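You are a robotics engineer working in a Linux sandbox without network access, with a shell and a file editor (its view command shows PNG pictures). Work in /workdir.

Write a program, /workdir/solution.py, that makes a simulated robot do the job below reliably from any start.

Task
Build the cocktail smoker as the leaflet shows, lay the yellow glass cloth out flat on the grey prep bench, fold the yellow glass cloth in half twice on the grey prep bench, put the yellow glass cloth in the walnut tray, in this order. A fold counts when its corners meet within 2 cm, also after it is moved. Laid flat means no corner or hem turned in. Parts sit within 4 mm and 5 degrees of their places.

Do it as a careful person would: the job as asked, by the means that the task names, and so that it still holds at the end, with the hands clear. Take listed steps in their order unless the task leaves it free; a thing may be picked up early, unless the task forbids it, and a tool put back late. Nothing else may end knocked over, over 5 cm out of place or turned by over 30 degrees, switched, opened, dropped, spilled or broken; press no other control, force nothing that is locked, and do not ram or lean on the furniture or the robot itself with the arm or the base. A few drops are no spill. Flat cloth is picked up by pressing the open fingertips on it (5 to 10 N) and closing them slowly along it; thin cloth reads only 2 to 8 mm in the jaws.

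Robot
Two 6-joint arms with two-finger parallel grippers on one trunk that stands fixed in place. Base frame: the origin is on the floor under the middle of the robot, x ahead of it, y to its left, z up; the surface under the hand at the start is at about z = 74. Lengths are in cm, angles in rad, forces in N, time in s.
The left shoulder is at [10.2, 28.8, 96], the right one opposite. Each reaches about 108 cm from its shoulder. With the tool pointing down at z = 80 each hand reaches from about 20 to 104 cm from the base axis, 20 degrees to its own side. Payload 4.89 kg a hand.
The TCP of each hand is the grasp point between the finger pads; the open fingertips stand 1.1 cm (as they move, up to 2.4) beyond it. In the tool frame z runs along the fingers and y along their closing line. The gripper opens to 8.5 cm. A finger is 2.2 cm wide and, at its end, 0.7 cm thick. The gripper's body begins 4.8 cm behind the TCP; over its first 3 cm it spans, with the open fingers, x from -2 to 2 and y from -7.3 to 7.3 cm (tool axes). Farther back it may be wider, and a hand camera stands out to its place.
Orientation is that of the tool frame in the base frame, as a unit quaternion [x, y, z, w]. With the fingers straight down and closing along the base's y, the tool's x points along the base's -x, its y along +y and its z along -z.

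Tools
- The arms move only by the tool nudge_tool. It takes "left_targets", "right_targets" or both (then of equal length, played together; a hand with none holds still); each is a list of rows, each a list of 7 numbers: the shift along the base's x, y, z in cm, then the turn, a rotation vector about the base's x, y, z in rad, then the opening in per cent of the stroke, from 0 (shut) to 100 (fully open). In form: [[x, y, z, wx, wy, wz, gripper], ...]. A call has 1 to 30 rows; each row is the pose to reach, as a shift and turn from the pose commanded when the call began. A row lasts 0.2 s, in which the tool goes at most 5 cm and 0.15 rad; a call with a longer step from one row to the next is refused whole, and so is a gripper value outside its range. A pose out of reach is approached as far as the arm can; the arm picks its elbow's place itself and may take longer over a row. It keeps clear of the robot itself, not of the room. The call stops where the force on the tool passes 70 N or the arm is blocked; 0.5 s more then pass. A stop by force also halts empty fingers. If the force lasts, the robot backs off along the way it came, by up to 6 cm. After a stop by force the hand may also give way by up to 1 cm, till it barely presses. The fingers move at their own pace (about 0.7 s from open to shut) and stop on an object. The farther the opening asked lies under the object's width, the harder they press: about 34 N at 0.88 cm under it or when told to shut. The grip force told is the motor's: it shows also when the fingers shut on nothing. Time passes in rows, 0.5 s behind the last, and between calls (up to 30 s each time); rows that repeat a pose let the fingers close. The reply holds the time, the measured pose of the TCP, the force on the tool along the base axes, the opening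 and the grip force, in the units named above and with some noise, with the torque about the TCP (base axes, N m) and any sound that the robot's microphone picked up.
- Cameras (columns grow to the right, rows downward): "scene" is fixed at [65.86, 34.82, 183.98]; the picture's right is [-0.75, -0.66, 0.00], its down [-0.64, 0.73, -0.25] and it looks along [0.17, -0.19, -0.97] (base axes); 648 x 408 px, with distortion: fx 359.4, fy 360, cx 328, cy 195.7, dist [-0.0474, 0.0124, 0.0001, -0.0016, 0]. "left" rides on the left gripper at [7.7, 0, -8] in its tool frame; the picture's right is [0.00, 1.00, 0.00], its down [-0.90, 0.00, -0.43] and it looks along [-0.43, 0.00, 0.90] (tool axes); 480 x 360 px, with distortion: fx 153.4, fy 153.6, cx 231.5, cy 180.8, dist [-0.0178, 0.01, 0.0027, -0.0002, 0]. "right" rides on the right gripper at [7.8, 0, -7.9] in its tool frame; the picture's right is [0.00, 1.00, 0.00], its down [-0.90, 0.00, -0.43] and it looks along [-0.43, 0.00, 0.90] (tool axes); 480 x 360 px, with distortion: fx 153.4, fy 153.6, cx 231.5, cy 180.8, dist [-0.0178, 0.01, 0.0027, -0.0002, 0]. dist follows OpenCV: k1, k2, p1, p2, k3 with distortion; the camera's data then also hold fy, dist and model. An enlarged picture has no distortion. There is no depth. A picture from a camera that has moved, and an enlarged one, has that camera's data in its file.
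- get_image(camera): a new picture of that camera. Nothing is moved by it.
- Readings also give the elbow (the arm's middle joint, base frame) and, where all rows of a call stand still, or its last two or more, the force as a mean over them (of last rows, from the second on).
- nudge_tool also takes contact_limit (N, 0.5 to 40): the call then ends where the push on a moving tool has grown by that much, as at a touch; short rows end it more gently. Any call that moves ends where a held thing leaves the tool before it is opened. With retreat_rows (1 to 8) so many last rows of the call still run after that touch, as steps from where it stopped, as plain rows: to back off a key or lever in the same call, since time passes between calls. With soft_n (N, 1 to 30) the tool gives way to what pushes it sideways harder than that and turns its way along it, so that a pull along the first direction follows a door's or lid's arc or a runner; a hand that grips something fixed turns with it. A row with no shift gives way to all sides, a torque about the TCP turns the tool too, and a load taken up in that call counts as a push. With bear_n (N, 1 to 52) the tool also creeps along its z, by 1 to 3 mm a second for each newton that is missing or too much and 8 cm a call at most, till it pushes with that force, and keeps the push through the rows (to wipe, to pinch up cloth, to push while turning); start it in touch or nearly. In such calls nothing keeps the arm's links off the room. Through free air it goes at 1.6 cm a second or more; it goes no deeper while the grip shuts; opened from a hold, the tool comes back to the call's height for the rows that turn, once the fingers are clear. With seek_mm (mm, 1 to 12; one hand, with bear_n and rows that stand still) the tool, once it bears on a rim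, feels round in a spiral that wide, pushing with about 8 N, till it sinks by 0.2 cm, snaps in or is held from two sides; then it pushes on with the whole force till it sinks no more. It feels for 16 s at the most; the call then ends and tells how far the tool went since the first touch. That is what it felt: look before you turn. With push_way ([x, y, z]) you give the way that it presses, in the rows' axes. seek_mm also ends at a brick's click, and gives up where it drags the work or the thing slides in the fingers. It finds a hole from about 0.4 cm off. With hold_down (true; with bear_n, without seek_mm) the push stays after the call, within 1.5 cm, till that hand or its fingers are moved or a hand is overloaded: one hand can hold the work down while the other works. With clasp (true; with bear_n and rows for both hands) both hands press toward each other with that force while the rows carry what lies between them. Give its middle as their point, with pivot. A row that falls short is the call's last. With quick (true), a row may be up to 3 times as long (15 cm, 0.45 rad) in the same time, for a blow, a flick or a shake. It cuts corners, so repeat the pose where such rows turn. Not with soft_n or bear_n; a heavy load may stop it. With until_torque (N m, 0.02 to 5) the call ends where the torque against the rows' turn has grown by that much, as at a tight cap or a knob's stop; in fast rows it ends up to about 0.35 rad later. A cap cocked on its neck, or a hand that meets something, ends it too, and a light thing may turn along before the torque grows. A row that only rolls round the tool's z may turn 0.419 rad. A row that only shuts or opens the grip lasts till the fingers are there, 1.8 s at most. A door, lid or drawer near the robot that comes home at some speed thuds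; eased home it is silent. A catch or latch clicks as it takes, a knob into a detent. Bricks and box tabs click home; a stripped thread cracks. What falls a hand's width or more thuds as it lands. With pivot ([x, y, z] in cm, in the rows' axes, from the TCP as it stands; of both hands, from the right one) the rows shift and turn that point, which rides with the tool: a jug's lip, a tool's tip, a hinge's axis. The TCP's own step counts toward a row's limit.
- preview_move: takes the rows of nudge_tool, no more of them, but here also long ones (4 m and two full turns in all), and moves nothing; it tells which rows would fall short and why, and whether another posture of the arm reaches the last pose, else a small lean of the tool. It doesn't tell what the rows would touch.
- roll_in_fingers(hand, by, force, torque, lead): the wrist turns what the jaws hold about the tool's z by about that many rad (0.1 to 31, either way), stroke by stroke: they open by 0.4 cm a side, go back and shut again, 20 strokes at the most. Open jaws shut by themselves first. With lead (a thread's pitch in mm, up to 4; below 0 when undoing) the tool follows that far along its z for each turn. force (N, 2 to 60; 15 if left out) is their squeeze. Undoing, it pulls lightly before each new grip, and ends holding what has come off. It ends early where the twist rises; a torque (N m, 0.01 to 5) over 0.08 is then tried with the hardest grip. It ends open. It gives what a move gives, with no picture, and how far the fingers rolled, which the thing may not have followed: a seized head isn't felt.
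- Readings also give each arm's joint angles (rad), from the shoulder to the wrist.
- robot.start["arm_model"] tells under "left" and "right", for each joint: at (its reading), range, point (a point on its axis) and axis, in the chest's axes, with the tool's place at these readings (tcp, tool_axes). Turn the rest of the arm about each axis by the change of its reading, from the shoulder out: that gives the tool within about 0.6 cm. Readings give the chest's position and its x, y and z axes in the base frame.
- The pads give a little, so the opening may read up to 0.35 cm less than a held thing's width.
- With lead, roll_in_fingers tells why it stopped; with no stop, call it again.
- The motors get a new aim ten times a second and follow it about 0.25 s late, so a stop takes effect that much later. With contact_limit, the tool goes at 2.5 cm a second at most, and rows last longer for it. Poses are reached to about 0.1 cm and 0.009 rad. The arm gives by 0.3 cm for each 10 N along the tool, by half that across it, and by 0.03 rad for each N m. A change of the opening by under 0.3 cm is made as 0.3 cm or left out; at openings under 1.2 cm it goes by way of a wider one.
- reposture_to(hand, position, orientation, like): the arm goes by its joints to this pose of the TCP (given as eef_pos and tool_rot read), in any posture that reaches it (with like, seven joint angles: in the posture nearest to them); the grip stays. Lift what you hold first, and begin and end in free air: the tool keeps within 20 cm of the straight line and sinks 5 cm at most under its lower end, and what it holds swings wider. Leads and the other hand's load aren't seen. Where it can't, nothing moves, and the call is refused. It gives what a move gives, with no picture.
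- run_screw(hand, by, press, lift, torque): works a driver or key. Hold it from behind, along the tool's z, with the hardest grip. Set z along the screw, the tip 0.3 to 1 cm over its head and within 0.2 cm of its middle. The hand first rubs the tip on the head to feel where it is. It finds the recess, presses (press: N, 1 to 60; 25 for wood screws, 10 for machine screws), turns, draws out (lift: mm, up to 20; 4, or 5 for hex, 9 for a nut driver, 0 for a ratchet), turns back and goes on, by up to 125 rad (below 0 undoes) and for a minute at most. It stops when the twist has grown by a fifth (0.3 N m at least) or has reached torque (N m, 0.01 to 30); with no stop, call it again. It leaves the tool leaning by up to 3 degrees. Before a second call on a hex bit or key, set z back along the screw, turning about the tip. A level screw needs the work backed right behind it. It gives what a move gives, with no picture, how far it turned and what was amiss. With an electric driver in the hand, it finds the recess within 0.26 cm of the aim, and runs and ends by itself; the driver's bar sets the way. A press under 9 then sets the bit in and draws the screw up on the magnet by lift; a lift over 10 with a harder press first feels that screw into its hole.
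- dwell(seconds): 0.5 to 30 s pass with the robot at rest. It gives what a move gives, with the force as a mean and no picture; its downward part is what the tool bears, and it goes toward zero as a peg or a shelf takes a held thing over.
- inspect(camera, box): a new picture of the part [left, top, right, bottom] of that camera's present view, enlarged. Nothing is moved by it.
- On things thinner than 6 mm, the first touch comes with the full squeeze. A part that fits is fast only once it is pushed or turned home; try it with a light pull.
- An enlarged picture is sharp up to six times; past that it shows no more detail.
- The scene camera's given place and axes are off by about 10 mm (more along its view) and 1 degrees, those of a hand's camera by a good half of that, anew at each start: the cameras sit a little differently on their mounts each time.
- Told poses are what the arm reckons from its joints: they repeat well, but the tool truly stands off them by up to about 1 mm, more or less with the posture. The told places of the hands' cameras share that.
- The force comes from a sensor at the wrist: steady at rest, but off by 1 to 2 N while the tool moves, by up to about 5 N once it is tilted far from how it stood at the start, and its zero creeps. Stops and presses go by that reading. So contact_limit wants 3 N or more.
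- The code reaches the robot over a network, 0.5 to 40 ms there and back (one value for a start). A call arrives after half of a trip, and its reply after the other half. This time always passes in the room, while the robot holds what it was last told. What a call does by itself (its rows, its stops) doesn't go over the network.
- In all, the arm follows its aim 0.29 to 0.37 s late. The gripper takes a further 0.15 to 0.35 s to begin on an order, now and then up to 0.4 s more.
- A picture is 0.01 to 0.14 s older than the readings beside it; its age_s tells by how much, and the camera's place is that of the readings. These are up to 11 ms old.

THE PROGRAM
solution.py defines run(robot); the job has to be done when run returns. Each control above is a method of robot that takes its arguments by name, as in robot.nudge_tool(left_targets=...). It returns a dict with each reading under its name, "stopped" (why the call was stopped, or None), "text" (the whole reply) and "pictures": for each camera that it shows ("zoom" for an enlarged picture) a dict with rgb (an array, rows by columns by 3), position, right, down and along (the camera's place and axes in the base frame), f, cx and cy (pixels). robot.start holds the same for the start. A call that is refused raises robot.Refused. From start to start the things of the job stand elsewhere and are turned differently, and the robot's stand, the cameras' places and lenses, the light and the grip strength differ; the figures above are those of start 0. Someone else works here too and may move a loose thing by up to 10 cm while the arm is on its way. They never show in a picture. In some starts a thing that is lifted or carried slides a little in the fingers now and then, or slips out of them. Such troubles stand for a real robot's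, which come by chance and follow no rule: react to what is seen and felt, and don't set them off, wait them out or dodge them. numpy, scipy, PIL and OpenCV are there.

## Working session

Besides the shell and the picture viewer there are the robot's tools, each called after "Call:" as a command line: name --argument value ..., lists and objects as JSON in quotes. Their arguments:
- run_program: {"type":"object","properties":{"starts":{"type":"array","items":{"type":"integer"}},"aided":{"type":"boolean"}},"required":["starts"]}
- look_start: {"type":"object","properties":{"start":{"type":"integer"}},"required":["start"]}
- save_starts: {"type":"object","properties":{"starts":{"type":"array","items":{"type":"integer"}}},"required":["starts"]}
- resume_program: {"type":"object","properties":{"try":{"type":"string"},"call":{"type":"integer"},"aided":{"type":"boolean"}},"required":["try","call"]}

Start 0 reads:
time: 0.0
left_eef_pos: [59.17, 44.69, 104.8]
left_tool_rot: [0.001, 1.0, 0.001, -0.001]
left_contact_force: [0.0, 0.0, 0.0]
left_ft_torque: [0.0, 0.0, 0.0]
left_opening: 8.53
left_finger_force: 0.0
left_joint angles: [-0.305, 0.082, 0.0, 1.73, 1.808, 1.573, -0.307]
left_elbow: [9.6, 42.41, 138.41]
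right_eef_pos: [65.51, -11.81, 100.86]
right_tool_rot: [0.0, 1.0, 0.0, -0.001]
right_contact_force: [0.0, 0.0, 0.0]
right_ft_torque: [0.0, 0.0, 0.0]
right_opening: 8.53
right_finger_force: 0.1
right_joint angles: [0.267, 0.422, 0.0, 1.398, 1.819, 1.571, 0.267]
right_elbow: [22.58, -36.7, 134.81]
chest position: [-0.01, 0.01, 95.99]
chest axes: [[1.0, -0.0004, 0.0], [0.0004, 1.0, 0.0], [0.0, 0.0, 1.0]]
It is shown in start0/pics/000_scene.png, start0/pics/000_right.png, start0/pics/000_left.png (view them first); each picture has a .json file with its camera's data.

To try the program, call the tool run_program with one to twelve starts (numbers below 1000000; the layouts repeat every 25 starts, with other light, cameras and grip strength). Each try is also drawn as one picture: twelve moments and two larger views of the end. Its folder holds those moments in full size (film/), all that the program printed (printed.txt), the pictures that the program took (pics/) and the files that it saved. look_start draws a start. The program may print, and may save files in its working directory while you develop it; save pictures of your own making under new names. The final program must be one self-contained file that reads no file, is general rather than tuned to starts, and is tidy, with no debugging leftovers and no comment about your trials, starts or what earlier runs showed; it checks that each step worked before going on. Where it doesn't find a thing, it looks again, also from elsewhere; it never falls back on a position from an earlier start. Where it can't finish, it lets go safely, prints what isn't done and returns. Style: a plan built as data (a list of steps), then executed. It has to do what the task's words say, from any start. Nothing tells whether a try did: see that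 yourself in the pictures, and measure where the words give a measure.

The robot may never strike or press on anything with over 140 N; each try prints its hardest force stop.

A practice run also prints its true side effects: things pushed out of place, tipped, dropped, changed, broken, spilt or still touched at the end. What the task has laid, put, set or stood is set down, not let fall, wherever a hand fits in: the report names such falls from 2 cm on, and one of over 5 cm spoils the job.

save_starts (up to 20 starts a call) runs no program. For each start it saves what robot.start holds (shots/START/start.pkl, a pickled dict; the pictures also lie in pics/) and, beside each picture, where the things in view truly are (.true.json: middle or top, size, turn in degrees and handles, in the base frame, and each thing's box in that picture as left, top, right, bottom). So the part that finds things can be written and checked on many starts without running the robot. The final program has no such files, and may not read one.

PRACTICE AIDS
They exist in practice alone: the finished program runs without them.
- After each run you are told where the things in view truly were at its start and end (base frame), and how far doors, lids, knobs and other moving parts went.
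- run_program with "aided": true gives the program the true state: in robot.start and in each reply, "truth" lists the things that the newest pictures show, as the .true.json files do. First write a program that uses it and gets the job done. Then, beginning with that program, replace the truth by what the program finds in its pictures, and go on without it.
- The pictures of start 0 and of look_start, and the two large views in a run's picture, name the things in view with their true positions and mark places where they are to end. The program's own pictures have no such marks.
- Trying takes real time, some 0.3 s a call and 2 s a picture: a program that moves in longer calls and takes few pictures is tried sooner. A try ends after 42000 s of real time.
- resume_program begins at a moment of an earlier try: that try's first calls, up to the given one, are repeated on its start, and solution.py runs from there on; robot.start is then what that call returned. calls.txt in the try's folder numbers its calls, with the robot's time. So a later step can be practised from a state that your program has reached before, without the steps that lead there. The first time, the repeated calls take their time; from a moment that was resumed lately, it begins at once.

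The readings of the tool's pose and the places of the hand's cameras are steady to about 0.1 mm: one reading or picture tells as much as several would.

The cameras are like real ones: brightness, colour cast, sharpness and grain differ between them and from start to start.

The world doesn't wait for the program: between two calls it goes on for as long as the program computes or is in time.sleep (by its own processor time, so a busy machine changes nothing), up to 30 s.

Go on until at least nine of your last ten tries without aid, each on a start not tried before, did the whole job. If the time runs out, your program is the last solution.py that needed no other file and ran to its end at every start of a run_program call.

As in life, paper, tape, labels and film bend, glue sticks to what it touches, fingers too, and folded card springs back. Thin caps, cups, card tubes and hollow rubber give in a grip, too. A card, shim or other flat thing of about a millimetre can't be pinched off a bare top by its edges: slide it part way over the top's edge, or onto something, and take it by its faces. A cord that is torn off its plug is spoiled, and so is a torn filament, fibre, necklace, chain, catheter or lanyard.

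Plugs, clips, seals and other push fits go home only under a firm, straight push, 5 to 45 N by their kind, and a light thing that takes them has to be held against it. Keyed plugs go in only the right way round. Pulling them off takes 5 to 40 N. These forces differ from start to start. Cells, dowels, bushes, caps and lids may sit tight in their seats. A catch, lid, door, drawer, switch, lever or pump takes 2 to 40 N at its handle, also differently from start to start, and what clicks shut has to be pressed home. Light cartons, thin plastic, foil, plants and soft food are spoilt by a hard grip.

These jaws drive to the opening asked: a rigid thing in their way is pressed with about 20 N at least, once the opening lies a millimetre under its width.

```bash
cd /workdir; ls -laR . | head -50; cat start0/pics/*.json; nproc; free -g; python3 --version; pip list 2>/dev/null
```

```text
.:
total 16
drwxr-xr-x  4 agent agent 4096 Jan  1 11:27 .
drwxr-xr-x 22 root  root  4096 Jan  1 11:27 ..
drwxr-xr-x  2 agent agent 4096 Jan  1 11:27 pics
drwxr-xr-x  3 agent agent 4096 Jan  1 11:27 start0

./pics:
total 8
drwxr-xr-x 2 agent agent 4096 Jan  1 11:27 .
drwxr-xr-x 4 agent agent 4096 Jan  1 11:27 ..

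./start0:
total 12
drwxr-xr-x 3 agent agent 4096 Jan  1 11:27 .
drwxr-xr-x 4 agent agent 4096 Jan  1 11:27 ..
drwxr-xr-x 2 agent agent 4096 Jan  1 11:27 pics

./start0/pics:
total 876
drwxr-xr-x 2 agent agent   4096 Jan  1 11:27 .
drwxr-xr-x 3 agent agent   4096 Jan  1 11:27 ..
-rw-r--r-- 1 agent agent    266 Jan  1  1970 000_left.json
-rw-r--r-- 1 agent agent 206247 Jan  1  1970 000_left.png
-rw-r--r-- 1 agent agent    272 Jan  1  1970 000_right.json
-rw-r--r-- 1 agent agent 250798 Jan  1  1970 000_right.png
-rw-r--r-- 1 agent agent    273 Jan  1  1970 000_scene.json
-rw-r--r-- 1 agent agent 411523 Jan  1  1970 000_scene.png
{"position": [51.46, 44.7, 112.86], "right": [0.004, 1.0, 0.0012], "down": [0.904, -0.0042, 0.4277], "along": [0.4277, -0.0007, -0.904], "f": 153.4, "cx": 231.5, "cy": 180.8, "fy": 153.6, "dist": [-0.0178, 0.01, 0.0027, -0.0002, 0], "model": "radial", "age_s": 0.03}{"position": [57.71, -11.82, 108.9], "right": [0.0012, 1.0, -0.0004], "down": [0.9033, -0.0009, 0.4289], "along": [0.4289, -0.0008, -0.9033], "f": 153.4, "cx": 231.5, "cy": 180.8, "fy": 153.6, "dist": [-0.0178, 0.01, 0.0027, -0.0002, 0], "model": "radial", "age_s": 0.044}{"position": [65.86, 34.82, 183.98], "right": [-0.753, -0.658, 0.0], "down": [-0.6368, 0.7287, -0.252], "along": [0.1658, -0.1897, -0.9677], "f": 359.4, "cx": 328.0, "cy": 195.7, "fy": 360.0, "dist": [-0.0474, 0.0124, 0.0001, -0.0016, 0], "model": "radial", "age_s": 0.067}2
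               total        used        free      shared  buff/cache   available
Mem:               3           0           3           0           0           3
Swap:              0           0           0
Python 3.13.15
```

View /workdir/start0/pics/000_scene.png

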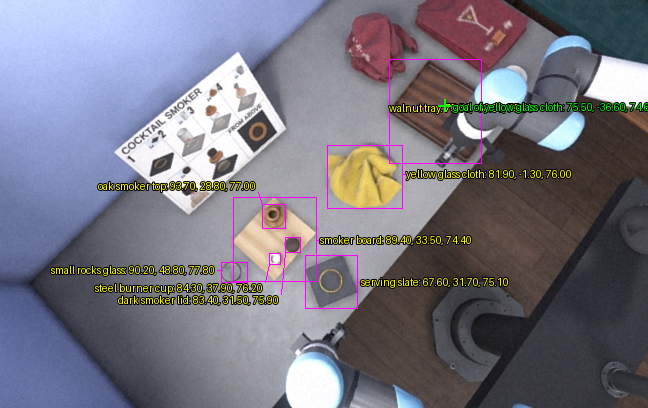

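View /workdir/start0/pics/000_right.png

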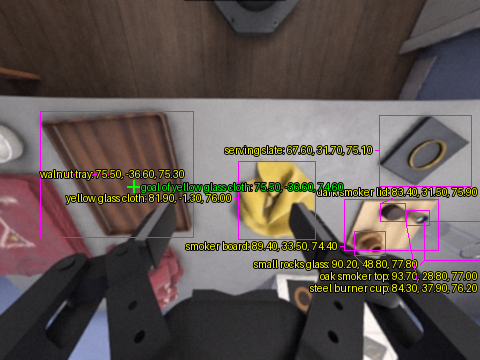

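View /workdir/start0/pics/000_left.png

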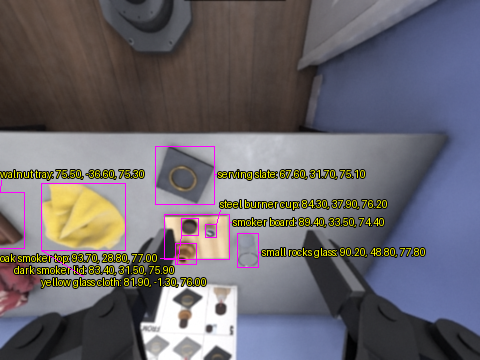

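Call:
save_starts --starts '[0,1,2,3,4,5,6,7,8,9,10,11,12]'

```text
shots/0: start.pkl, pics/000_scene.true.json, pics/000_right.true.json, pics/000_left.true.json
shots/1: start.pkl, pics/000_scene.true.json, pics/000_right.true.json, pics/000_left.true.json
shots/2: start.pkl, pics/000_scene.true.json, pics/000_right.true.json, pics/000_left.true.json
shots/3: start.pkl, pics/000_scene.true.json, pics/000_right.true.json, pics/000_left.true.json
shots/4: start.pkl, pics/000_scene.true.json, pics/000_right.true.json, pics/000_left.true.json
shots/5: start.pkl, pics/000_scene.true.json, pics/000_right.true.json, pics/000_left.true.json
shots/6: start.pkl, pics/000_scene.true.json, pics/000_right.true.json, pics/000_left.true.json
shots/7: start.pkl, pics/000_scene.true.json, pics/000_right.true.json, pics/000_left.true.json
shots/8: start.pkl, pics/000_scene.true.json, pics/000_right.true.json, pics/000_left.true.json
shots/9: start.pkl, pics/000_scene.true.json, pics/000_right.true.json, pics/000_left.true.json
shots/10: start.pkl, pics/000_scene.true.json, pics/000_right.true.json, pics/000_left.true.json
shots/11: start.pkl, pics/000_scene.true.json, pics/000_right.true.json, pics/000_left.true.json
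shots/12: start.pkl, pics/000_scene.true.json, pics/000_right.true.json, pics/000_left.true.json
```

```bash
cd /workdir; python3 -c "
import numpy, scipy, PIL, cv2
print(numpy.__version__, scipy.__version__, PIL.__version__, cv2.__version__)
try:
    import matplotlib; print('mpl', matplotlib.__version__)
except Exception as e: print(e)
"; which gcc g++ cc; ls /workdir
```

```text
2.3.5 1.16.1 12.3.0 4.12.0
No module named 'matplotlib'
pics
shots
start0which: no gcc in (/usr/local/sbin:/usr/local/bin:/usr/sbin:/usr/bin:/sbin:/bin)
which: no g++ in (/usr/local/sbin:/usr/local/bin:/usr/sbin:/usr/bin:/sbin:/bin)
which: no cc in (/usr/local/sbin:/usr/local/bin:/usr/sbin:/usr/bin:/sbin:/bin)
```

```bash
cd /workdir; ls -R shots/0; cat shots/0/pics/000_scene.true.json; python3 -c "
import pickle
d=pickle.load(open('shots/0/start.pkl','rb'))
for k,v in d.items():
    if k=='pictures':
        for c,p in v.items(): print(c,{a:(b if a!='rgb' else b.shape) for a,b in p.items()})
    else: print(k,':',v)
"
```

```text
shots/0:
pics
start.pkl

shots/0/pics:
000_left.json
000_left.png
000_left.true.json
000_right.json
000_right.png
000_right.true.json
000_scene.json
000_scene.png
000_scene.true.json
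{"time_s": 0.0, "things": [{"name": "serving slate", "centre": [67.6, 31.7, 75.1], "size": [12.0, 12.0, 2.2], "yaw": -116.0, "tilt": 0, "foot_top_z": [74.0, 76.2], "box": [305, 255, 357, 308]}, {"name": "small rocks glass", "centre": [90.2, 48.8, 77.8], "size": [5.8, 5.7, 7.5], "yaw": -44.0, "tilt": 0, "foot_top_z": [74.0, 81.5], "box": [221, 262, 247, 282]}, {"name": "oak smoker top", "centre": [93.7, 28.8, 77.0], "size": [7.2, 7.2, 4.2], "yaw": -179.0, "tilt": 0, "foot_top_z": [74.9, 79.1], "box": [262, 204, 285, 228]}, {"name": "steel burner cup", "centre": [84.3, 37.9, 76.2], "size": [3.2, 3.2, 2.7], "yaw": -179.0, "tilt": 0, "foot_top_z": [74.9, 77.6], "box": [269, 253, 280, 264]}, {"name": "dark smoker lid", "centre": [83.4, 31.5, 75.9], "size": [4.5, 4.5, 2.0], "yaw": 87.0, "tilt": 0, "foot_top_z": [74.9, 76.9], "box": [285, 237, 300, 252]}, {"name": "yellow glass cloth", "centre": [81.9, -1.3, 76.0], "corners": [[84.1, -10.0, 74.1], [95.0, 2.1, 74.1], [82.0, 10.9, 74.1], [70.1, -5.6, 74.4]], "top_z": 80.5, "own_corners": [[84.1, -10.0, 74.1], [72.7, -2.2, 74.4], [70.1, -5.6, 74.4], [95.0, 2.1, 74.1]], "lies_open": 0.34, "box": [327, 145, 402, 208]}, {"name": "grey prep bench", "top": [96.8, 2.3, 74.0], "size": [184.0, 79.0], "yaw": -90.0}, {"name": "cloth tray", "top": [75.5, -36.6, 74.6], "size": [23.8, 29.8], "yaw": -86.0}, {"name": "walnut tray", "centre": [75.5, -36.6, 75.3], "size": [25.0, 31.0, 2.6], "yaw": -86.0, "tilt": 0, "foot_top_z": [74.0, 76.6], "box": [389, 59, 481, 163]}, {"name": "smoker board", "centre": [89.4, 33.5, 74.4], "size": [19.0, 18.0, 0.9], "yaw": -89.0, "tilt": 0, "foot_top_z": [74.0, 74.9], "box": [233, 197, 316, 281]}]}stopped : None
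text : time: 0.0
left_eef_pos: [59.17, 44.69, 104.8]
left_tool_rot: [0.001, 1.0, 0.001, -0.001]
left_contact_force: [0.0, 0.0, 0.0]
left_ft_torque: [0.0, 0.0, 0.0]
left_opening: 8.53
left_finger_force: 0.0
left_joint angles: [-0.305, 0.082, 0.0, 1.73, 1.808, 1.573, -0.307]
left_elbow: [9.6, 42.41, 138.41]
right_eef_pos: [65.51, -11.81, 100.86]
right_tool_rot: [0.0, 1.0, 0.0, -0.001]
right_contact_force: [0.0, 0.0, 0.0]
right_ft_torque: [0.0, 0.0, 0.0]
right_opening: 8.53
right_finger_force: 0.1
right_joint angles: [0.267, 0.422, 0.0, 1.398, 1.819, 1.571, 0.267]
right_elbow: [22.58, -36.7, 134.81]
chest position: [-0.01, 0.01, 95.99]
chest axes: [[1.0, -0.0004, 0.0], [0.0004, 1.0, 0.0], [0.0, 0.0, 1.0]]
time : 0.0
left_eef_pos : [59.17, 44.69, 104.8]
left_tool_rot : [0.001, 1.0, 0.001, -0.001]
left_contact_force : [0.0, 0.0, 0.0]
left_ft_torque : [0.0, 0.0, 0.0]
left_opening : 8.53
left_finger_force : 0.0
left_joint angles : [-0.305, 0.082, 0.0, 1.73, 1.808, 1.573, -0.307]
left_elbow : [9.6, 42.41, 138.41]
right_eef_pos : [65.51, -11.81, 100.86]
right_tool_rot : [0.0, 1.0, 0.0, -0.001]
right_contact_force : [0.0, 0.0, 0.0]
right_ft_torque : [0.0, 0.0, 0.0]
right_opening : 8.53
right_finger_force : 0.1
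right_joint angles : [0.267, 0.422, 0.0, 1.398, 1.819, 1.571, 0.267]
right_elbow : [22.58, -36.7, 134.81]
chest position : [-0.01, 0.01, 95.99]
chest axes : [[1.0, -0.0004, 0.0], [0.0004, 1.0, 0.0], [0.0, 0.0, 1.0]]
scene {'position': array([ 65.86,  34.82, 183.98]), 'right': array([-0.753, -0.658,  0.   ]), 'down': array([-0.6368,  0.7287, -0.252 ]), 'along': array([ 0.1658, -0.1897, -0.9677]), 'f': 359.4, 'cx': 328.0, 'cy': 195.7, 'fy': 360.0, 'dist': array([-0.0474,  0.0124,  0.0001, -0.0016,  0.    ]), 'model': 'radial', 'age_s': 0.067, 'rgb': (408, 648, 3)}
right {'position': array([ 57.71, -11.82, 108.9 ]), 'right': array([ 1.2e-03,  1.0e+00, -4.0e-04]), 'down': array([ 9.033e-01, -9.000e-04,  4.289e-01]), 'along': array([ 4.289e-01, -8.000e-04, -9.033e-01]), 'f': 153.4, 'cx': 231.5, 'cy': 180.8, 'fy': 153.6, 'dist': array([-0.0178,  0.01  ,  0.0027, -0.0002,  0.    ]), 'model': 'radial', 'age_s': 0.044, 'rgb': (360, 480, 3)}
left {'position': array([ 51.46,  44.7 , 112.86]), 'right': array([0.004 , 1.    , 0.0012]), 'down': array([ 0.904 , -0.0042,  0.4277]), 'along': array([ 4.277e-01, -7.000e-04, -9.040e-01]), 'f': 153.4, 'cx': 231.5, 'cy': 180.8, 'fy': 153.6, 'dist': array([-0.0178,  0.01  ,  0.0027, -0.0002,  0.    ]), 'model': 'radial', 'age_s': 0.03, 'rgb': (360, 480, 3)}
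arm_model : {'left': {'at': [-0.30456, 0.08203, 0.0, 1.72892, 1.80886, 1.57272, -0.30665], 'range': [[-2.96706, 2.96706], [-1.65806, 1.95477], [0.0, 0.0], [0.03491, 2.86234], [-1.15192, 4.76475], [-2.96706, 2.96706], [-3.05433, 3.05433]], 'point': [[6.0, 42.0, 0.0], [10.14, 28.84, 0.0], [10.14, 28.84, 0.0], [9.53, 42.38, 42.36], [45.86, 53.8, 33.03], [49.66, 41.68, 33.03], [59.18, 44.69, 23.01]], 'axis': [[0.0, 0.0, -1.0], [-0.2999, 0.954, 0.0], [0.0, 0.0, 0.0], [-0.2999, 0.954, 0.0], [0.2999, -0.954, 0.0], [0.954, 0.2999, -0.0021], [0.0026, -0.0012, 1.0]], 'slides': [False, False, False, False, False, False, False], 'tcp': [59.14, 44.71, 8.81], 'tool_axes': [[-1.0, 0.002, 0.0026], [0.002, 1.0, 0.0012], [-0.0026, 0.0012, -1.0]]}, 'right': {'at': [0.26756, 0.4222, 0.0, 1.39801, 1.81933, 1.57062, 0.26686], 'range': [[-2.96706, 2.96706], [-1.65806, 1.95477], [0.0, 0.0], [0.03491, 2.86234], [-1.15192, 4.76475], [-2.96706, 2.96706], [-3.05433, 3.05433]], 'point': [[6.0, -42.0, 0.0], [2.35, -28.69, 0.0], [2.35, -28.69, 0.0], [22.61, -36.72, 38.77], [59.25, -26.68, 29.09], [55.89, -14.43, 29.09], [65.53, -11.79, 19.08]], 'axis': [[0.0, 0.0, 1.0], [-0.2643, 0.9644, 0.0], [0.0, 0.0, 0.0], [-0.2643, 0.9644, 0.0], [0.2643, -0.9644, 0.0], [-0.9644, -0.2643, 0.001], [-0.001, -0.0001, -1.0]], 'slides': [False, False, False, False, False, False, False], 'tcp': [65.51, -11.79, 4.87], 'tool_axes': [[-1.0, -0.0006, 0.001], [-0.0006, 1.0, -0.0001], [-0.001, -0.0001, -1.0]]}}
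```

Call:
save_starts --starts '[13,14,15,16,17,18,19,20,21,22,23,24]'

```text
shots/13: start.pkl, pics/000_scene.true.json, pics/000_right.true.json, pics/000_left.true.json
shots/14: start.pkl, pics/000_scene.true.json, pics/000_right.true.json, pics/000_left.true.json
shots/15: start.pkl, pics/000_scene.true.json, pics/000_right.true.json, pics/000_left.true.json
shots/16: start.pkl, pics/000_scene.true.json, pics/000_right.true.json, pics/000_left.true.json
shots/17: start.pkl, pics/000_scene.true.json, pics/000_right.true.json, pics/000_left.true.json
shots/18: start.pkl, pics/000_scene.true.json, pics/000_right.true.json, pics/000_left.true.json
shots/19: start.pkl, pics/000_scene.true.json, pics/000_right.true.json, pics/000_left.true.json
shots/20: start.pkl, pics/000_scene.true.json, pics/000_right.true.json, pics/000_left.true.json
shots/21: start.pkl, pics/000_scene.true.json, pics/000_right.true.json, pics/000_left.true.json
shots/22: start.pkl, pics/000_scene.true.json, pics/000_right.true.json, pics/000_left.true.json
shots/23: start.pkl, pics/000_scene.true.json, pics/000_right.true.json, pics/000_left.true.json
shots/24: start.pkl, pics/000_scene.true.json, pics/000_right.true.json, pics/000_left.true.json
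```

```bash
cd /workdir; mkdir -p dev view; cat > dev/mont.py <<'E'
import sys, cv2, numpy as np
def mont(ims, cols, out, scale=1.0, labels=None):
    ims=[cv2.imread(i) if isinstance(i,str) else i for i in ims]
    ims=[cv2.resize(i,None,fx=scale,fy=scale,interpolation=cv2.INTER_AREA if scale<1 else cv2.INTER_CUBIC) for i in ims]
    h=max(i.shape[0] for i in ims); w=max(i.shape[1] for i in ims)
    rows=(len(ims)+cols-1)//cols
    M=np.zeros((rows*h,cols*w,3),np.uint8)
    for k,i in enumerate(ims):
        if i.ndim==2: i=cv2.cvtColor(i,cv2.COLOR_GRAY2BGR)
        r,c=divmod(k,cols); M[r*h:r*h+i.shape[0],c*w:c*w+i.shape[1]]=i
        if labels: cv2.putText(M,str(labels[k]),(c*w+4,r*h+16),0,0.55,(0,255,0),2)
    cv2.imwrite(out,M)
if __name__=='__main__':
    out=sys.argv[1]; cols=int(sys.argv[2]); sc=float(sys.argv[3]); fs=sys.argv[4:]
    mont(fs,cols,out,sc,[f.split('/')[-1][:-4] for f in fs])
E
python3 -c "
import sys; sys.path.insert(0,'dev')
from mont import mont
mont([f'shots/{i}/pics/000_scene.png' for i in range(0,9)],3,'view/a.png',1.0,list(range(0,9)))
"
```

```text
(no output)
```

View /workdir/view/a.png

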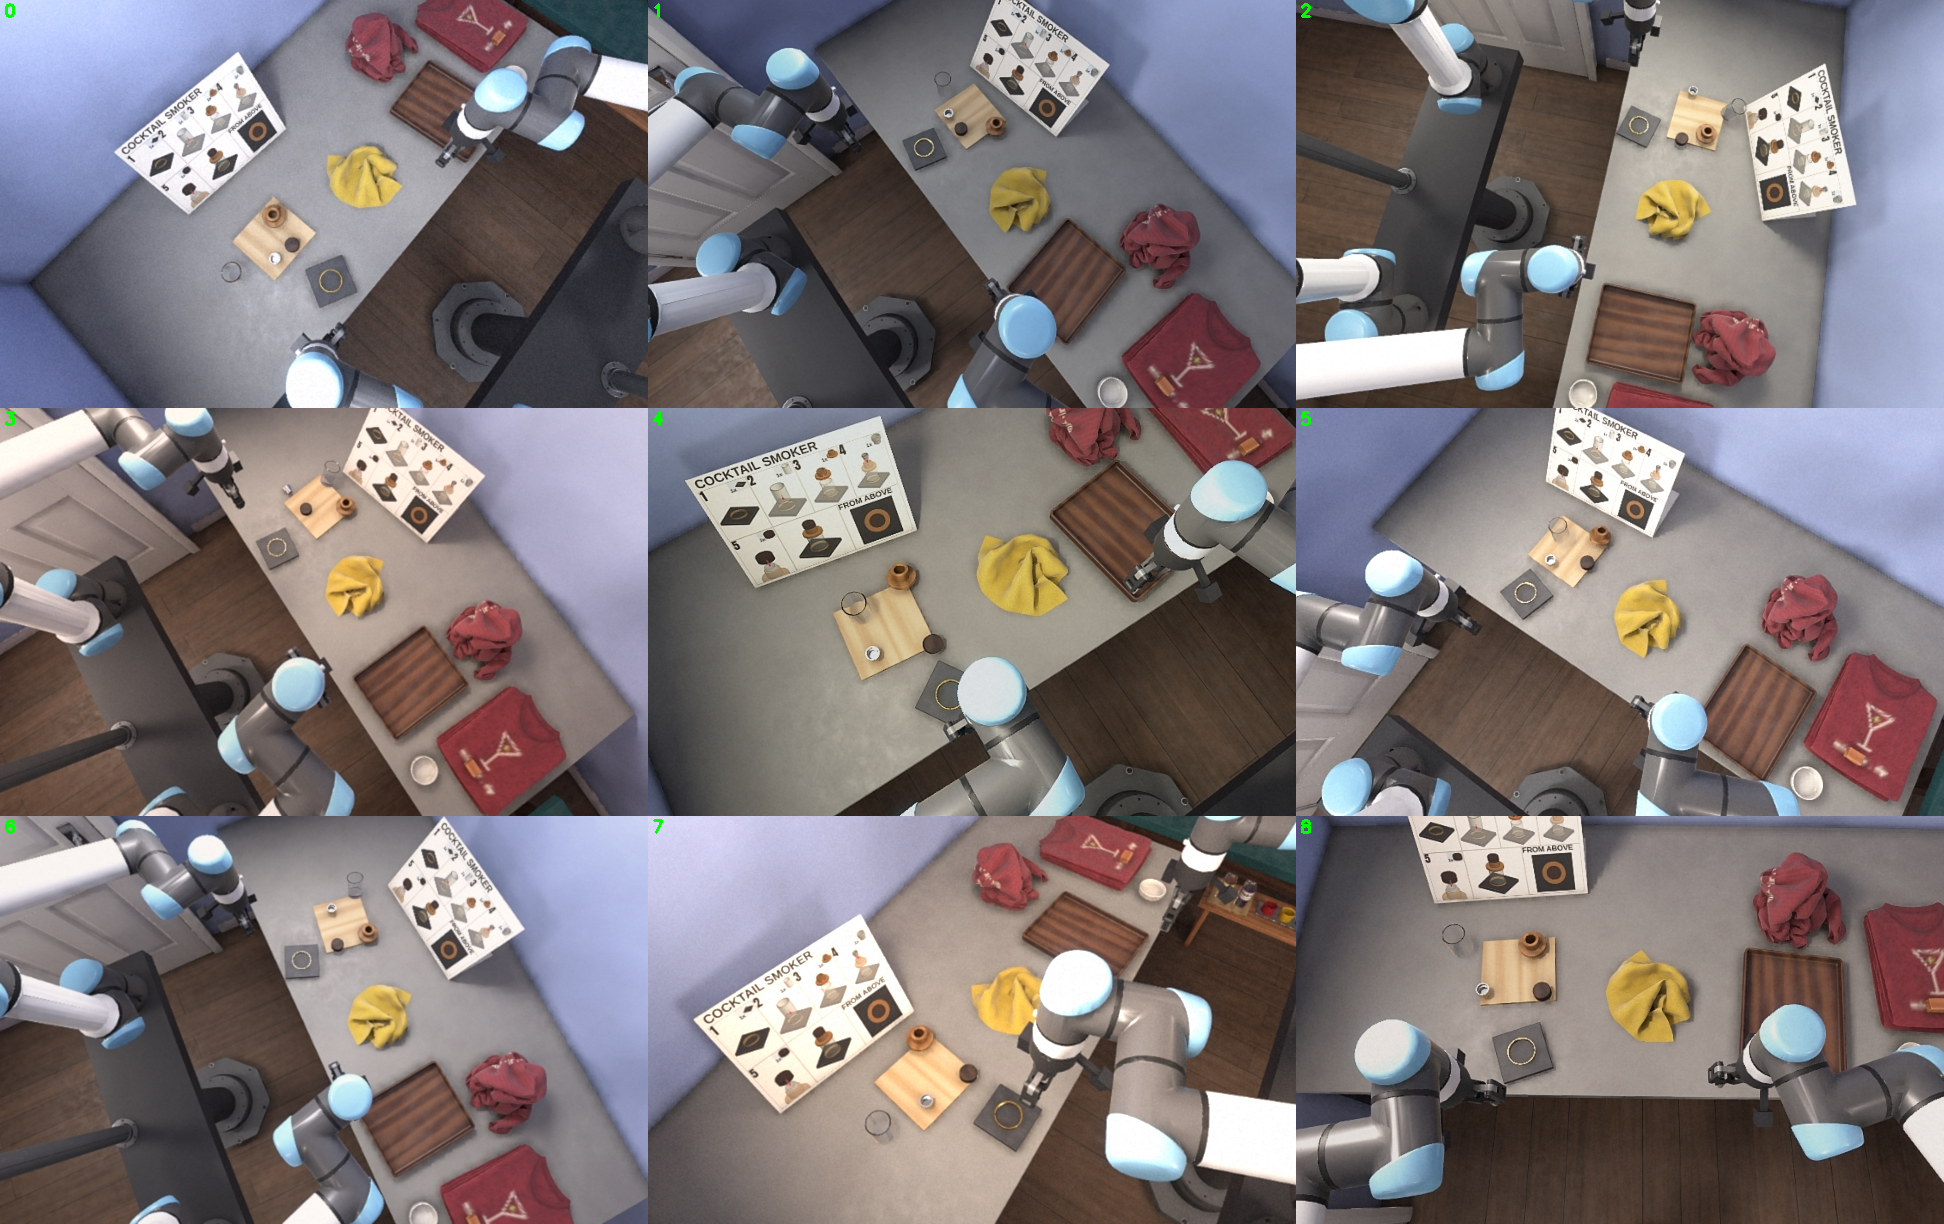

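```bash
cd /workdir; python3 -c "
import json,pickle
for i in range(25):
    t=json.load(open(f'shots/{i}/pics/000_scene.true.json'))['things']
    d=pickle.load(open(f'shots/{i}/start.pkl','rb'))
    print('==',i,'L',d['left_eef_pos'],'R',d['right_eef_pos'],'cam',d['pictures']['scene']['position'],d['pictures']['scene']['f'],d['pictures']['left']['f'])
    for x in t:
        if 'corners' in x: print('   ',x['name'],x['centre'],x['top_z'],x['lies_open'],x['own_corners'])
        else: print('   ',x['name'],x.get('centre',x.get('top')),x['size'],x['yaw'],x.get('tilt'))
" | head -150
```

```text
== 0 L [59.17, 44.69, 104.8] R [65.51, -11.81, 100.86] cam [ 65.86  34.82 183.98] 359.4 153.4
    serving slate [67.6, 31.7, 75.1] [12.0, 12.0, 2.2] -116.0 0
    small rocks glass [90.2, 48.8, 77.8] [5.8, 5.7, 7.5] -44.0 0
    oak smoker top [93.7, 28.8, 77.0] [7.2, 7.2, 4.2] -179.0 0
    steel burner cup [84.3, 37.9, 76.2] [3.2, 3.2, 2.7] -179.0 0
    dark smoker lid [83.4, 31.5, 75.9] [4.5, 4.5, 2.0] 87.0 0
    yellow glass cloth [81.9, -1.3, 76.0] 80.5 0.34 [[84.1, -10.0, 74.1], [72.7, -2.2, 74.4], [70.1, -5.6, 74.4], [95.0, 2.1, 74.1]]
    grey prep bench [96.8, 2.3, 74.0] [184.0, 79.0] -90.0 None
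    cloth tray [75.5, -36.6, 74.6] [23.8, 29.8] -86.0 None
    walnut tray [75.5, -36.6, 75.3] [25.0, 31.0, 2.6] -86.0 0
    smoker board [89.4, 33.5, 74.4] [19.0, 18.0, 0.9] -89.0 0
== 1 L [49.42, 46.72, 105.07] R [55.0, -10.62, 108.48] cam [ 53.07  -0.2  184.11] 336.2 153.4
    serving slate [66.4, 44.3, 75.1] [12.0, 12.0, 2.2] 167.0 0
    small rocks glass [85.7, 58.8, 77.8] [5.8, 5.7, 7.5] 95.0 0
    oak smoker top [90.9, 35.4, 77.0] [7.2, 7.2, 4.2] -159.0 0
    steel burner cup [80.4, 49.0, 76.2] [3.2, 3.2, 2.7] -144.0 0
    dark smoker lid [80.7, 42.1, 75.9] [4.5, 4.5, 2.0] 68.0 0
    yellow glass cloth [81.9, 8.7, 76.0] 80.5 0.34 [[84.1, 0.0, 74.1], [72.7, 7.8, 74.4], [70.1, 4.4, 74.4], [95.0, 12.1, 74.1]]
    grey prep bench [96.8, 12.3, 74.0] [184.0, 79.0] -90.0 None
    cloth tray [76.2, -19.1, 74.6] [23.8, 29.8] -80.0 None
    walnut tray [76.2, -19.1, 75.3] [25.0, 31.0, 2.6] -80.0 0
== 2 L [61.22, 46.74, 105.23] R [58.03, -13.63, 102.44] cam [ 69.43 -10.39 184.94] 327.9 153.4
    serving slate [64.6, 37.2, 75.1] [12.0, 12.0, 2.2] -105.0 0
    small rocks glass [96.2, 48.8, 78.3] [5.8, 5.7, 7.5] -103.0 14
    oak smoker top [88.6, 38.9, 77.0] [7.2, 7.2, 4.2] 175.0 0
    steel burner cup [81.3, 53.7, 76.2] [3.2, 3.2, 2.7] 76.0 0
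    dark smoker lid [80.4, 35.3, 75.9] [4.5, 4.5, 2.0] -79.0 0
    yellow glass cloth [81.9, 8.7, 76.0] 80.5 0.34 [[84.1, 0.0, 74.1], [72.7, 7.8, 74.4], [70.1, 4.4, 74.4], [95.0, 12.1, 74.1]]
    grey prep bench [96.8, 12.3, 74.0] [184.0, 79.0] -90.0 None
    cloth tray [79.3, -30.8, 74.6] [23.8, 29.8] -90.0 None
    smoker board [84.8, 44.1, 74.4] [19.0, 18.0, 0.9] -95.0 0
    walnut tray [79.3, -30.8, 75.3] [25.0, 31.0, 2.6] -90.0 0
== 3 L [61.92, 35.82, 105.24] R [53.4, -16.9, 108.2] cam [ 59.57 -15.78 184.87] 319.9 153.4
    serving slate [65.5, 27.3, 75.1] [12.0, 12.0, 2.2] -97.0 0
    small rocks glass [96.6, 39.6, 78.4] [5.8, 5.7, 7.5] 5.0 20
    oak smoker top [95.0, 26.7, 77.0] [7.2, 7.2, 4.2] -162.0 0
    steel burner cup [81.0, 44.5, 75.4] [3.2, 3.2, 2.7] -129.0 76
    dark smoker lid [82.3, 34.0, 75.9] [4.5, 4.5, 2.0] -13.0 0
    yellow glass cloth [81.9, -1.2, 76.0] 80.5 0.34 [[84.1, -10.0, 74.1], [72.7, -2.1, 74.4], [70.1, -5.6, 74.4], [95.0, 2.2, 74.1]]
    grey prep bench [96.8, 2.3, 74.0] [184.0, 79.0] -90.0 None
    cloth tray [77.9, -37.1, 74.6] [23.8, 29.8] -88.0 None
    smoker board [87.0, 33.0, 74.4] [19.0, 18.0, 0.9] -83.0 0
== 4 L [55.85, 27.81, 103.7] R [60.07, -9.68, 107.39] cam [ 50.73  33.31 187.21] 494.2 153.4
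    serving slate [65.4, 30.4, 75.1] [12.0, 12.0, 2.2] 33.0 0
    small rocks glass [93.4, 38.5, 78.7] [5.8, 5.7, 7.5] 74.0 0
    oak smoker top [96.1, 25.8, 76.7] [7.2, 7.2, 4.2] 45.0 17
    steel burner cup [82.5, 40.6, 76.2] [3.2, 3.2, 2.7] 174.0 0
    dark smoker lid [77.6, 27.8, 75.6] [4.5, 4.5, 2.0] -9.0 18
    yellow glass cloth [81.9, -1.3, 76.0] 80.5 0.34 [[84.1, -10.0, 74.1], [72.7, -2.2, 74.4], [70.1, -5.6, 74.4], [95.0, 2.1, 74.1]]
    grey prep bench [96.8, 2.3, 74.0] [184.0, 79.0] -90.0 None
    cloth tray [77.4, -28.6, 74.6] [23.8, 29.8] -82.0 None
    walnut tray [77.4, -28.6, 75.3] [25.0, 31.0, 2.6] -82.0 0
    smoker board [87.1, 35.7, 74.4] [19.0, 18.0, 0.9] -96.0 0
== 5 L [49.66, 42.49, 107.52] R [55.57, -7.16, 108.15] cam [ 50.82   0.23 192.4 ] 403.2 153.4
    serving slate [66.8, 45.9, 75.1] [12.0, 12.0, 2.2] -16.0 0
    small rocks glass [88.9, 48.5, 78.7] [5.8, 5.7, 7.5] -53.0 0
    oak smoker top [95.8, 37.4, 76.7] [7.2, 7.2, 4.2] -62.0 19
    steel burner cup [79.6, 45.6, 76.2] [3.2, 3.2, 2.7] -107.0 0
    dark smoker lid [85.6, 35.7, 75.9] [4.5, 4.5, 2.0] 155.0 0
    yellow glass cloth [81.9, 8.7, 76.0] 80.5 0.34 [[84.1, 0.0, 74.1], [72.7, 7.8, 74.4], [70.1, 4.4, 74.4], [95.0, 12.1, 74.1]]
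    grey prep bench [96.8, 12.3, 74.0] [184.0, 79.0] -90.0 None
    cloth tray [74.5, -30.6, 74.6] [23.8, 29.8] -93.0 None
== 6 L [53.94, 38.52, 100.63] R [59.34, -15.66, 99.53] cam [ 58.31 -10.71 186.88] 330.1 153.4
    serving slate [65.1, 29.4, 75.1] [12.0, 12.0, 2.2] 158.0 0
    small rocks glass [94.0, 46.1, 78.4] [5.8, 5.7, 7.5] 126.0 17
    oak smoker top [90.8, 28.7, 77.0] [7.2, 7.2, 4.2] -131.0 0
    steel burner cup [82.8, 42.3, 76.2] [3.2, 3.2, 2.7] 160.0 0
    dark smoker lid [79.0, 29.3, 75.9] [4.5, 4.5, 2.0] 24.0 0
    yellow glass cloth [81.9, -1.3, 76.0] 80.5 0.34 [[84.1, -10.0, 74.1], [72.7, -2.2, 74.4], [70.1, -5.6, 74.4], [95.0, 2.1, 74.1]]
    grey prep bench [96.8, 2.3, 74.0] [184.0, 79.0] -90.0 None
    cloth tray [76.7, -34.6, 74.6] [23.8, 29.8] -86.0 None
    walnut tray [76.7, -34.6, 75.3] [25.0, 31.0, 2.6] -86.0 0
    smoker board [84.8, 36.4, 74.4] [19.0, 18.0, 0.9] -99.0 0
== 7 L [60.82, 45.42, 106.59] R [55.61, -7.14, 104.03] cam [ 54.81  76.41 175.27] 430.1 153.4
    serving slate [66.4, 44.5, 75.1] [12.0, 12.0, 2.2] 89.0 0
    small rocks glass [89.0, 63.5, 77.8] [5.8, 5.7, 7.5] -42.0 0
    oak smoker top [96.2, 39.5, 77.0] [7.2, 7.2, 4.2] 148.0 0
    steel burner cup [84.3, 52.6, 76.2] [3.2, 3.2, 2.7] 171.0 0
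    dark smoker lid [80.2, 40.8, 75.9] [4.5, 4.5, 2.0] 170.0 0
    yellow glass cloth [81.9, 13.7, 76.0] 80.5 0.34 [[84.1, 5.0, 74.1], [72.7, 12.8, 74.4], [70.1, 9.4, 74.4], [95.0, 17.1, 74.1]]
    grey prep bench [96.8, 17.3, 74.0] [184.0, 79.0] -90.0 None
    cloth tray [75.3, -16.5, 74.6] [23.8, 29.8] -96.0 None
    walnut tray [75.3, -16.5, 75.3] [25.0, 31.0, 2.6] -96.0 0
    smoker board [88.5, 47.4, 74.4] [19.0, 18.0, 0.9] -99.0 0
== 8 L [50.0, 37.11, 104.84] R [54.93, -11.34, 98.47] cam [ 35.34   9.76 186.13] 480.6 153.4
    serving slate [66.8, 35.5, 75.1] [12.0, 12.0, 2.2] 20.0 0
    small rocks glass [95.2, 54.0, 77.8] [5.8, 5.7, 7.5] 26.0 0
    oak smoker top [95.3, 35.2, 77.0] [7.2, 7.2, 4.2] -61.0 0
    steel burner cup [82.1, 46.2, 76.2] [3.2, 3.2, 2.7] 39.0 0
    dark smoker lid [82.3, 31.8, 75.9] [4.5, 4.5, 2.0] 37.0 0
    yellow glass cloth [81.9, 3.7, 76.0] 80.5 0.34 [[84.1, -5.0, 74.1], [72.7, 2.8, 74.4], [70.1, -0.6, 74.4], [95.0, 7.1, 74.1]]
    grey prep bench [96.8, 7.3, 74.0] [184.0, 79.0] -90.0 None
    cloth tray [78.0, -30.0, 74.6] [23.8, 29.8] -97.0 None
    walnut tray [78.0, -30.0, 75.3] [25.0, 31.0, 2.6] -97.0 0
== 9 L [44.69, 46.83, 103.46] R [56.05, -2.32, 102.08] cam [ 47.17  57.1  215.  ] 535.5 153.4
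    serving slate [71.8, 42.8, 75.1] [12.0, 12.0, 2.2] -59.0 0
    small rocks glass [94.7, 63.1, 77.8] [5.8, 5.7, 7.5] -27.0 0
    oak smoker top [95.9, 38.7, 76.6] [7.2, 7.2, 4.2] 148.0 15
    steel burner cup [86.5, 59.1, 76.2] [3.2, 3.2, 2.7] 89.0 0
    dark smoker lid [85.5, 39.4, 75.7] [4.5, 4.5, 2.0] -90.0 18
    yellow glass cloth [86.9, 13.8, 76.0] 80.5 0.34 [[89.1, 5.0, 74.1], [77.7, 12.9, 74.4], [75.1, 9.4, 74.4], [100.0, 17.2, 74.1]]
    grey prep bench [101.8, 17.3, 74.0] [184.0, 79.0] -90.0 None
    cloth tray [80.0, -20.4, 74.6] [23.8, 29.8] -89.0 None
    walnut tray [80.0, -20.4, 75.3] [25.0, 31.0, 2.6] -89.0 0
== 10 L [57.3, 52.39, 100.72] R [56.03, -1.98, 103.01] cam [ 45.47  21.41 183.85] 449.5 153.4
    serving slate [67.2, 53.3, 75.1] [12.0, 12.0, 2.2] 4.0 0
    small rocks glass [86.1, 63.8, 77.8] [5.8, 5.7, 7.5] 22.0 0
    oak smoker top [92.3, 42.7, 77.0] [7.2, 7.2, 4.2] -8.0 0
    steel burner cup [82.3, 48.8, 76.2] [3.2, 3.2, 2.7] 99.0 0
    dark smoker lid [82.5, 40.6, 75.9] [4.5, 4.5, 2.0] -144.0 0
    yellow glass cloth [81.9, 13.7, 76.0] 80.5 0.34 [[84.1, 5.0, 74.1], [72.7, 12.8, 74.4], [70.1, 9.4, 74.4], [95.0, 17.1, 74.1]]
    grey prep bench [96.8, 17.3, 74.0] [184.0, 79.0] -90.0 None
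    cloth tray [77.9, -20.2, 74.6] [23.8, 29.8] -97.0 None
    smoker board [87.2, 47.0, 74.4] [19.0, 18.0, 0.9] -97.0 0
    walnut tray [77.9, -20.2, 75.3] [25.0, 31.0, 2.6] -97.0 0
== 11 L [47.58, 49.28, 100.89] R [47.38, 2.35, 107.91] cam [ 33.97   0.52 223.8 ] 524.0 153.4
    serving slate [66.9, 54.8, 75.1] [12.0, 12.0, 2.2] -33.0 0
    small rocks glass [93.5, 63.1, 78.7] [5.8, 5.7, 7.5] 91.0 0
    oak smoker top [94.2, 48.8, 77.0] [7.2, 7.2, 4.2] -177.0 0
    steel burner cup [82.8, 59.9, 76.2] [3.2, 3.2, 2.7] -169.0 0
    dark smoker lid [81.2, 48.6, 75.9] [4.5, 4.5, 2.0] 0.0 0
    yellow glass cloth [82.0, 18.7, 76.0] 80.5 0.34 [[84.1, 10.0, 74.1], [72.7, 17.8, 74.4], [70.1, 14.4, 74.4], [95.0, 22.1, 74.1]]
    grey prep bench [96.8, 22.3, 74.0] [184.0, 79.0] -90.0 None
    cloth tray [77.1, -17.6, 74.6] [23.8, 29.8] -88.0 None
== 12 L [61.79, 35.7, 101.55] R [59.94, -10.66, 105.82] cam [ 63.16  -8.73 188.44] 332.5 153.4
    serving slate [66.5, 29.5, 75.1] [12.0, 12.0, 2.2] 153.0 0
    small rocks glass [97.3, 46.6, 77.8] [5.8, 5.7, 7.5] 87.0 0
    oak smoker top [93.3, 29.8, 77.0] [7.2, 7.2, 4.2] 135.0 0
    steel burner cup [82.5, 22.5, 75.4] [3.2, 3.2, 2.7] 174.0 76
    dark smoker lid [82.8, 43.8, 75.9] [4.5, 4.5, 2.0] 151.0 0
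    yellow glass cloth [81.9, -1.3, 76.0] 80.5 0.34 [[84.1, -10.0, 74.1], [72.7, -2.2, 74.4], [70.1, -5.6, 74.4], [95.0, 2.1, 74.1]]
    grey prep bench [96.8, 2.3, 74.0] [184.0, 79.0] -90.0 None
    cloth tray [76.7, -36.6, 74.6] [23.8, 29.8] -85.0 None
    smoker board [86.8, 34.7, 74.4] [19.0, 18.0, 0.9] -90.0 0
    walnut tray [76.7, -36.6, 75.3] [25.0, 31.0, 2.6] -85.0 0
== 13 L [31.75, 70.98, 102.61] R [55.47, -7.77, 108.81] cam [ 44.58  19.14 199.43] 450.4 153.4
    serving slate [68.5, 44.1, 75.1] [12.0, 12.0, 2.2] 103.0 0
    small rocks glass [91.9, 58.7, 78.7] [5.8, 5.7, 7.5] 71.0 0
    oak smoker top [93.6, 41.3, 77.0] [7.2, 7.2, 4.2] -69.0 0
    steel burner cup [84.0, 52.8, 76.2] [3.2, 3.2, 2.7] -170.0 0
    dark smoker lid [83.6, 46.7, 75.9] [4.5, 4.5, 2.0] -170.0 0
    yellow glass cloth [81.9, 13.7, 76.0] 80.5 0.34 [[84.1, 5.0, 74.1], [72.7, 12.8, 74.4], [70.1, 9.4, 74.4], [95.0, 17.1, 74.1]]
    grey prep bench [96.8, 17.3, 74.0] [184.0, 79.0] -90.0 None
    cloth tray [77.3, -23.7, 74.6] [23.8, 29.8] -81.0 None
    walnut tray [77.3, -23.7, 75.3] [25.0, 31.0, 2.6] -81.0 0
== 14 L [63.58, 41.86, 105.14] R [55.85, -4.58, 107.19] cam [ 75.59 -21.58 185.95] 331.6 153.4
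    serving slate [67.8, 35.7, 75.1] [12.0, 12.0, 2.2] 117.0 0
    small rocks glass [96.2, 59.2, 77.8] [5.8, 5.7, 7.5] 29.0 0
    oak smoker top [90.4, 36.1, 77.0] [7.2, 7.2, 4.2] -123.0 0
    steel burner cup [83.9, 51.4, 76.2] [3.2, 3.2, 2.7] -114.0 0Exception ignored on flushing sys.stdout:
BrokenPipeError: [Errno 32] Broken pipe
```

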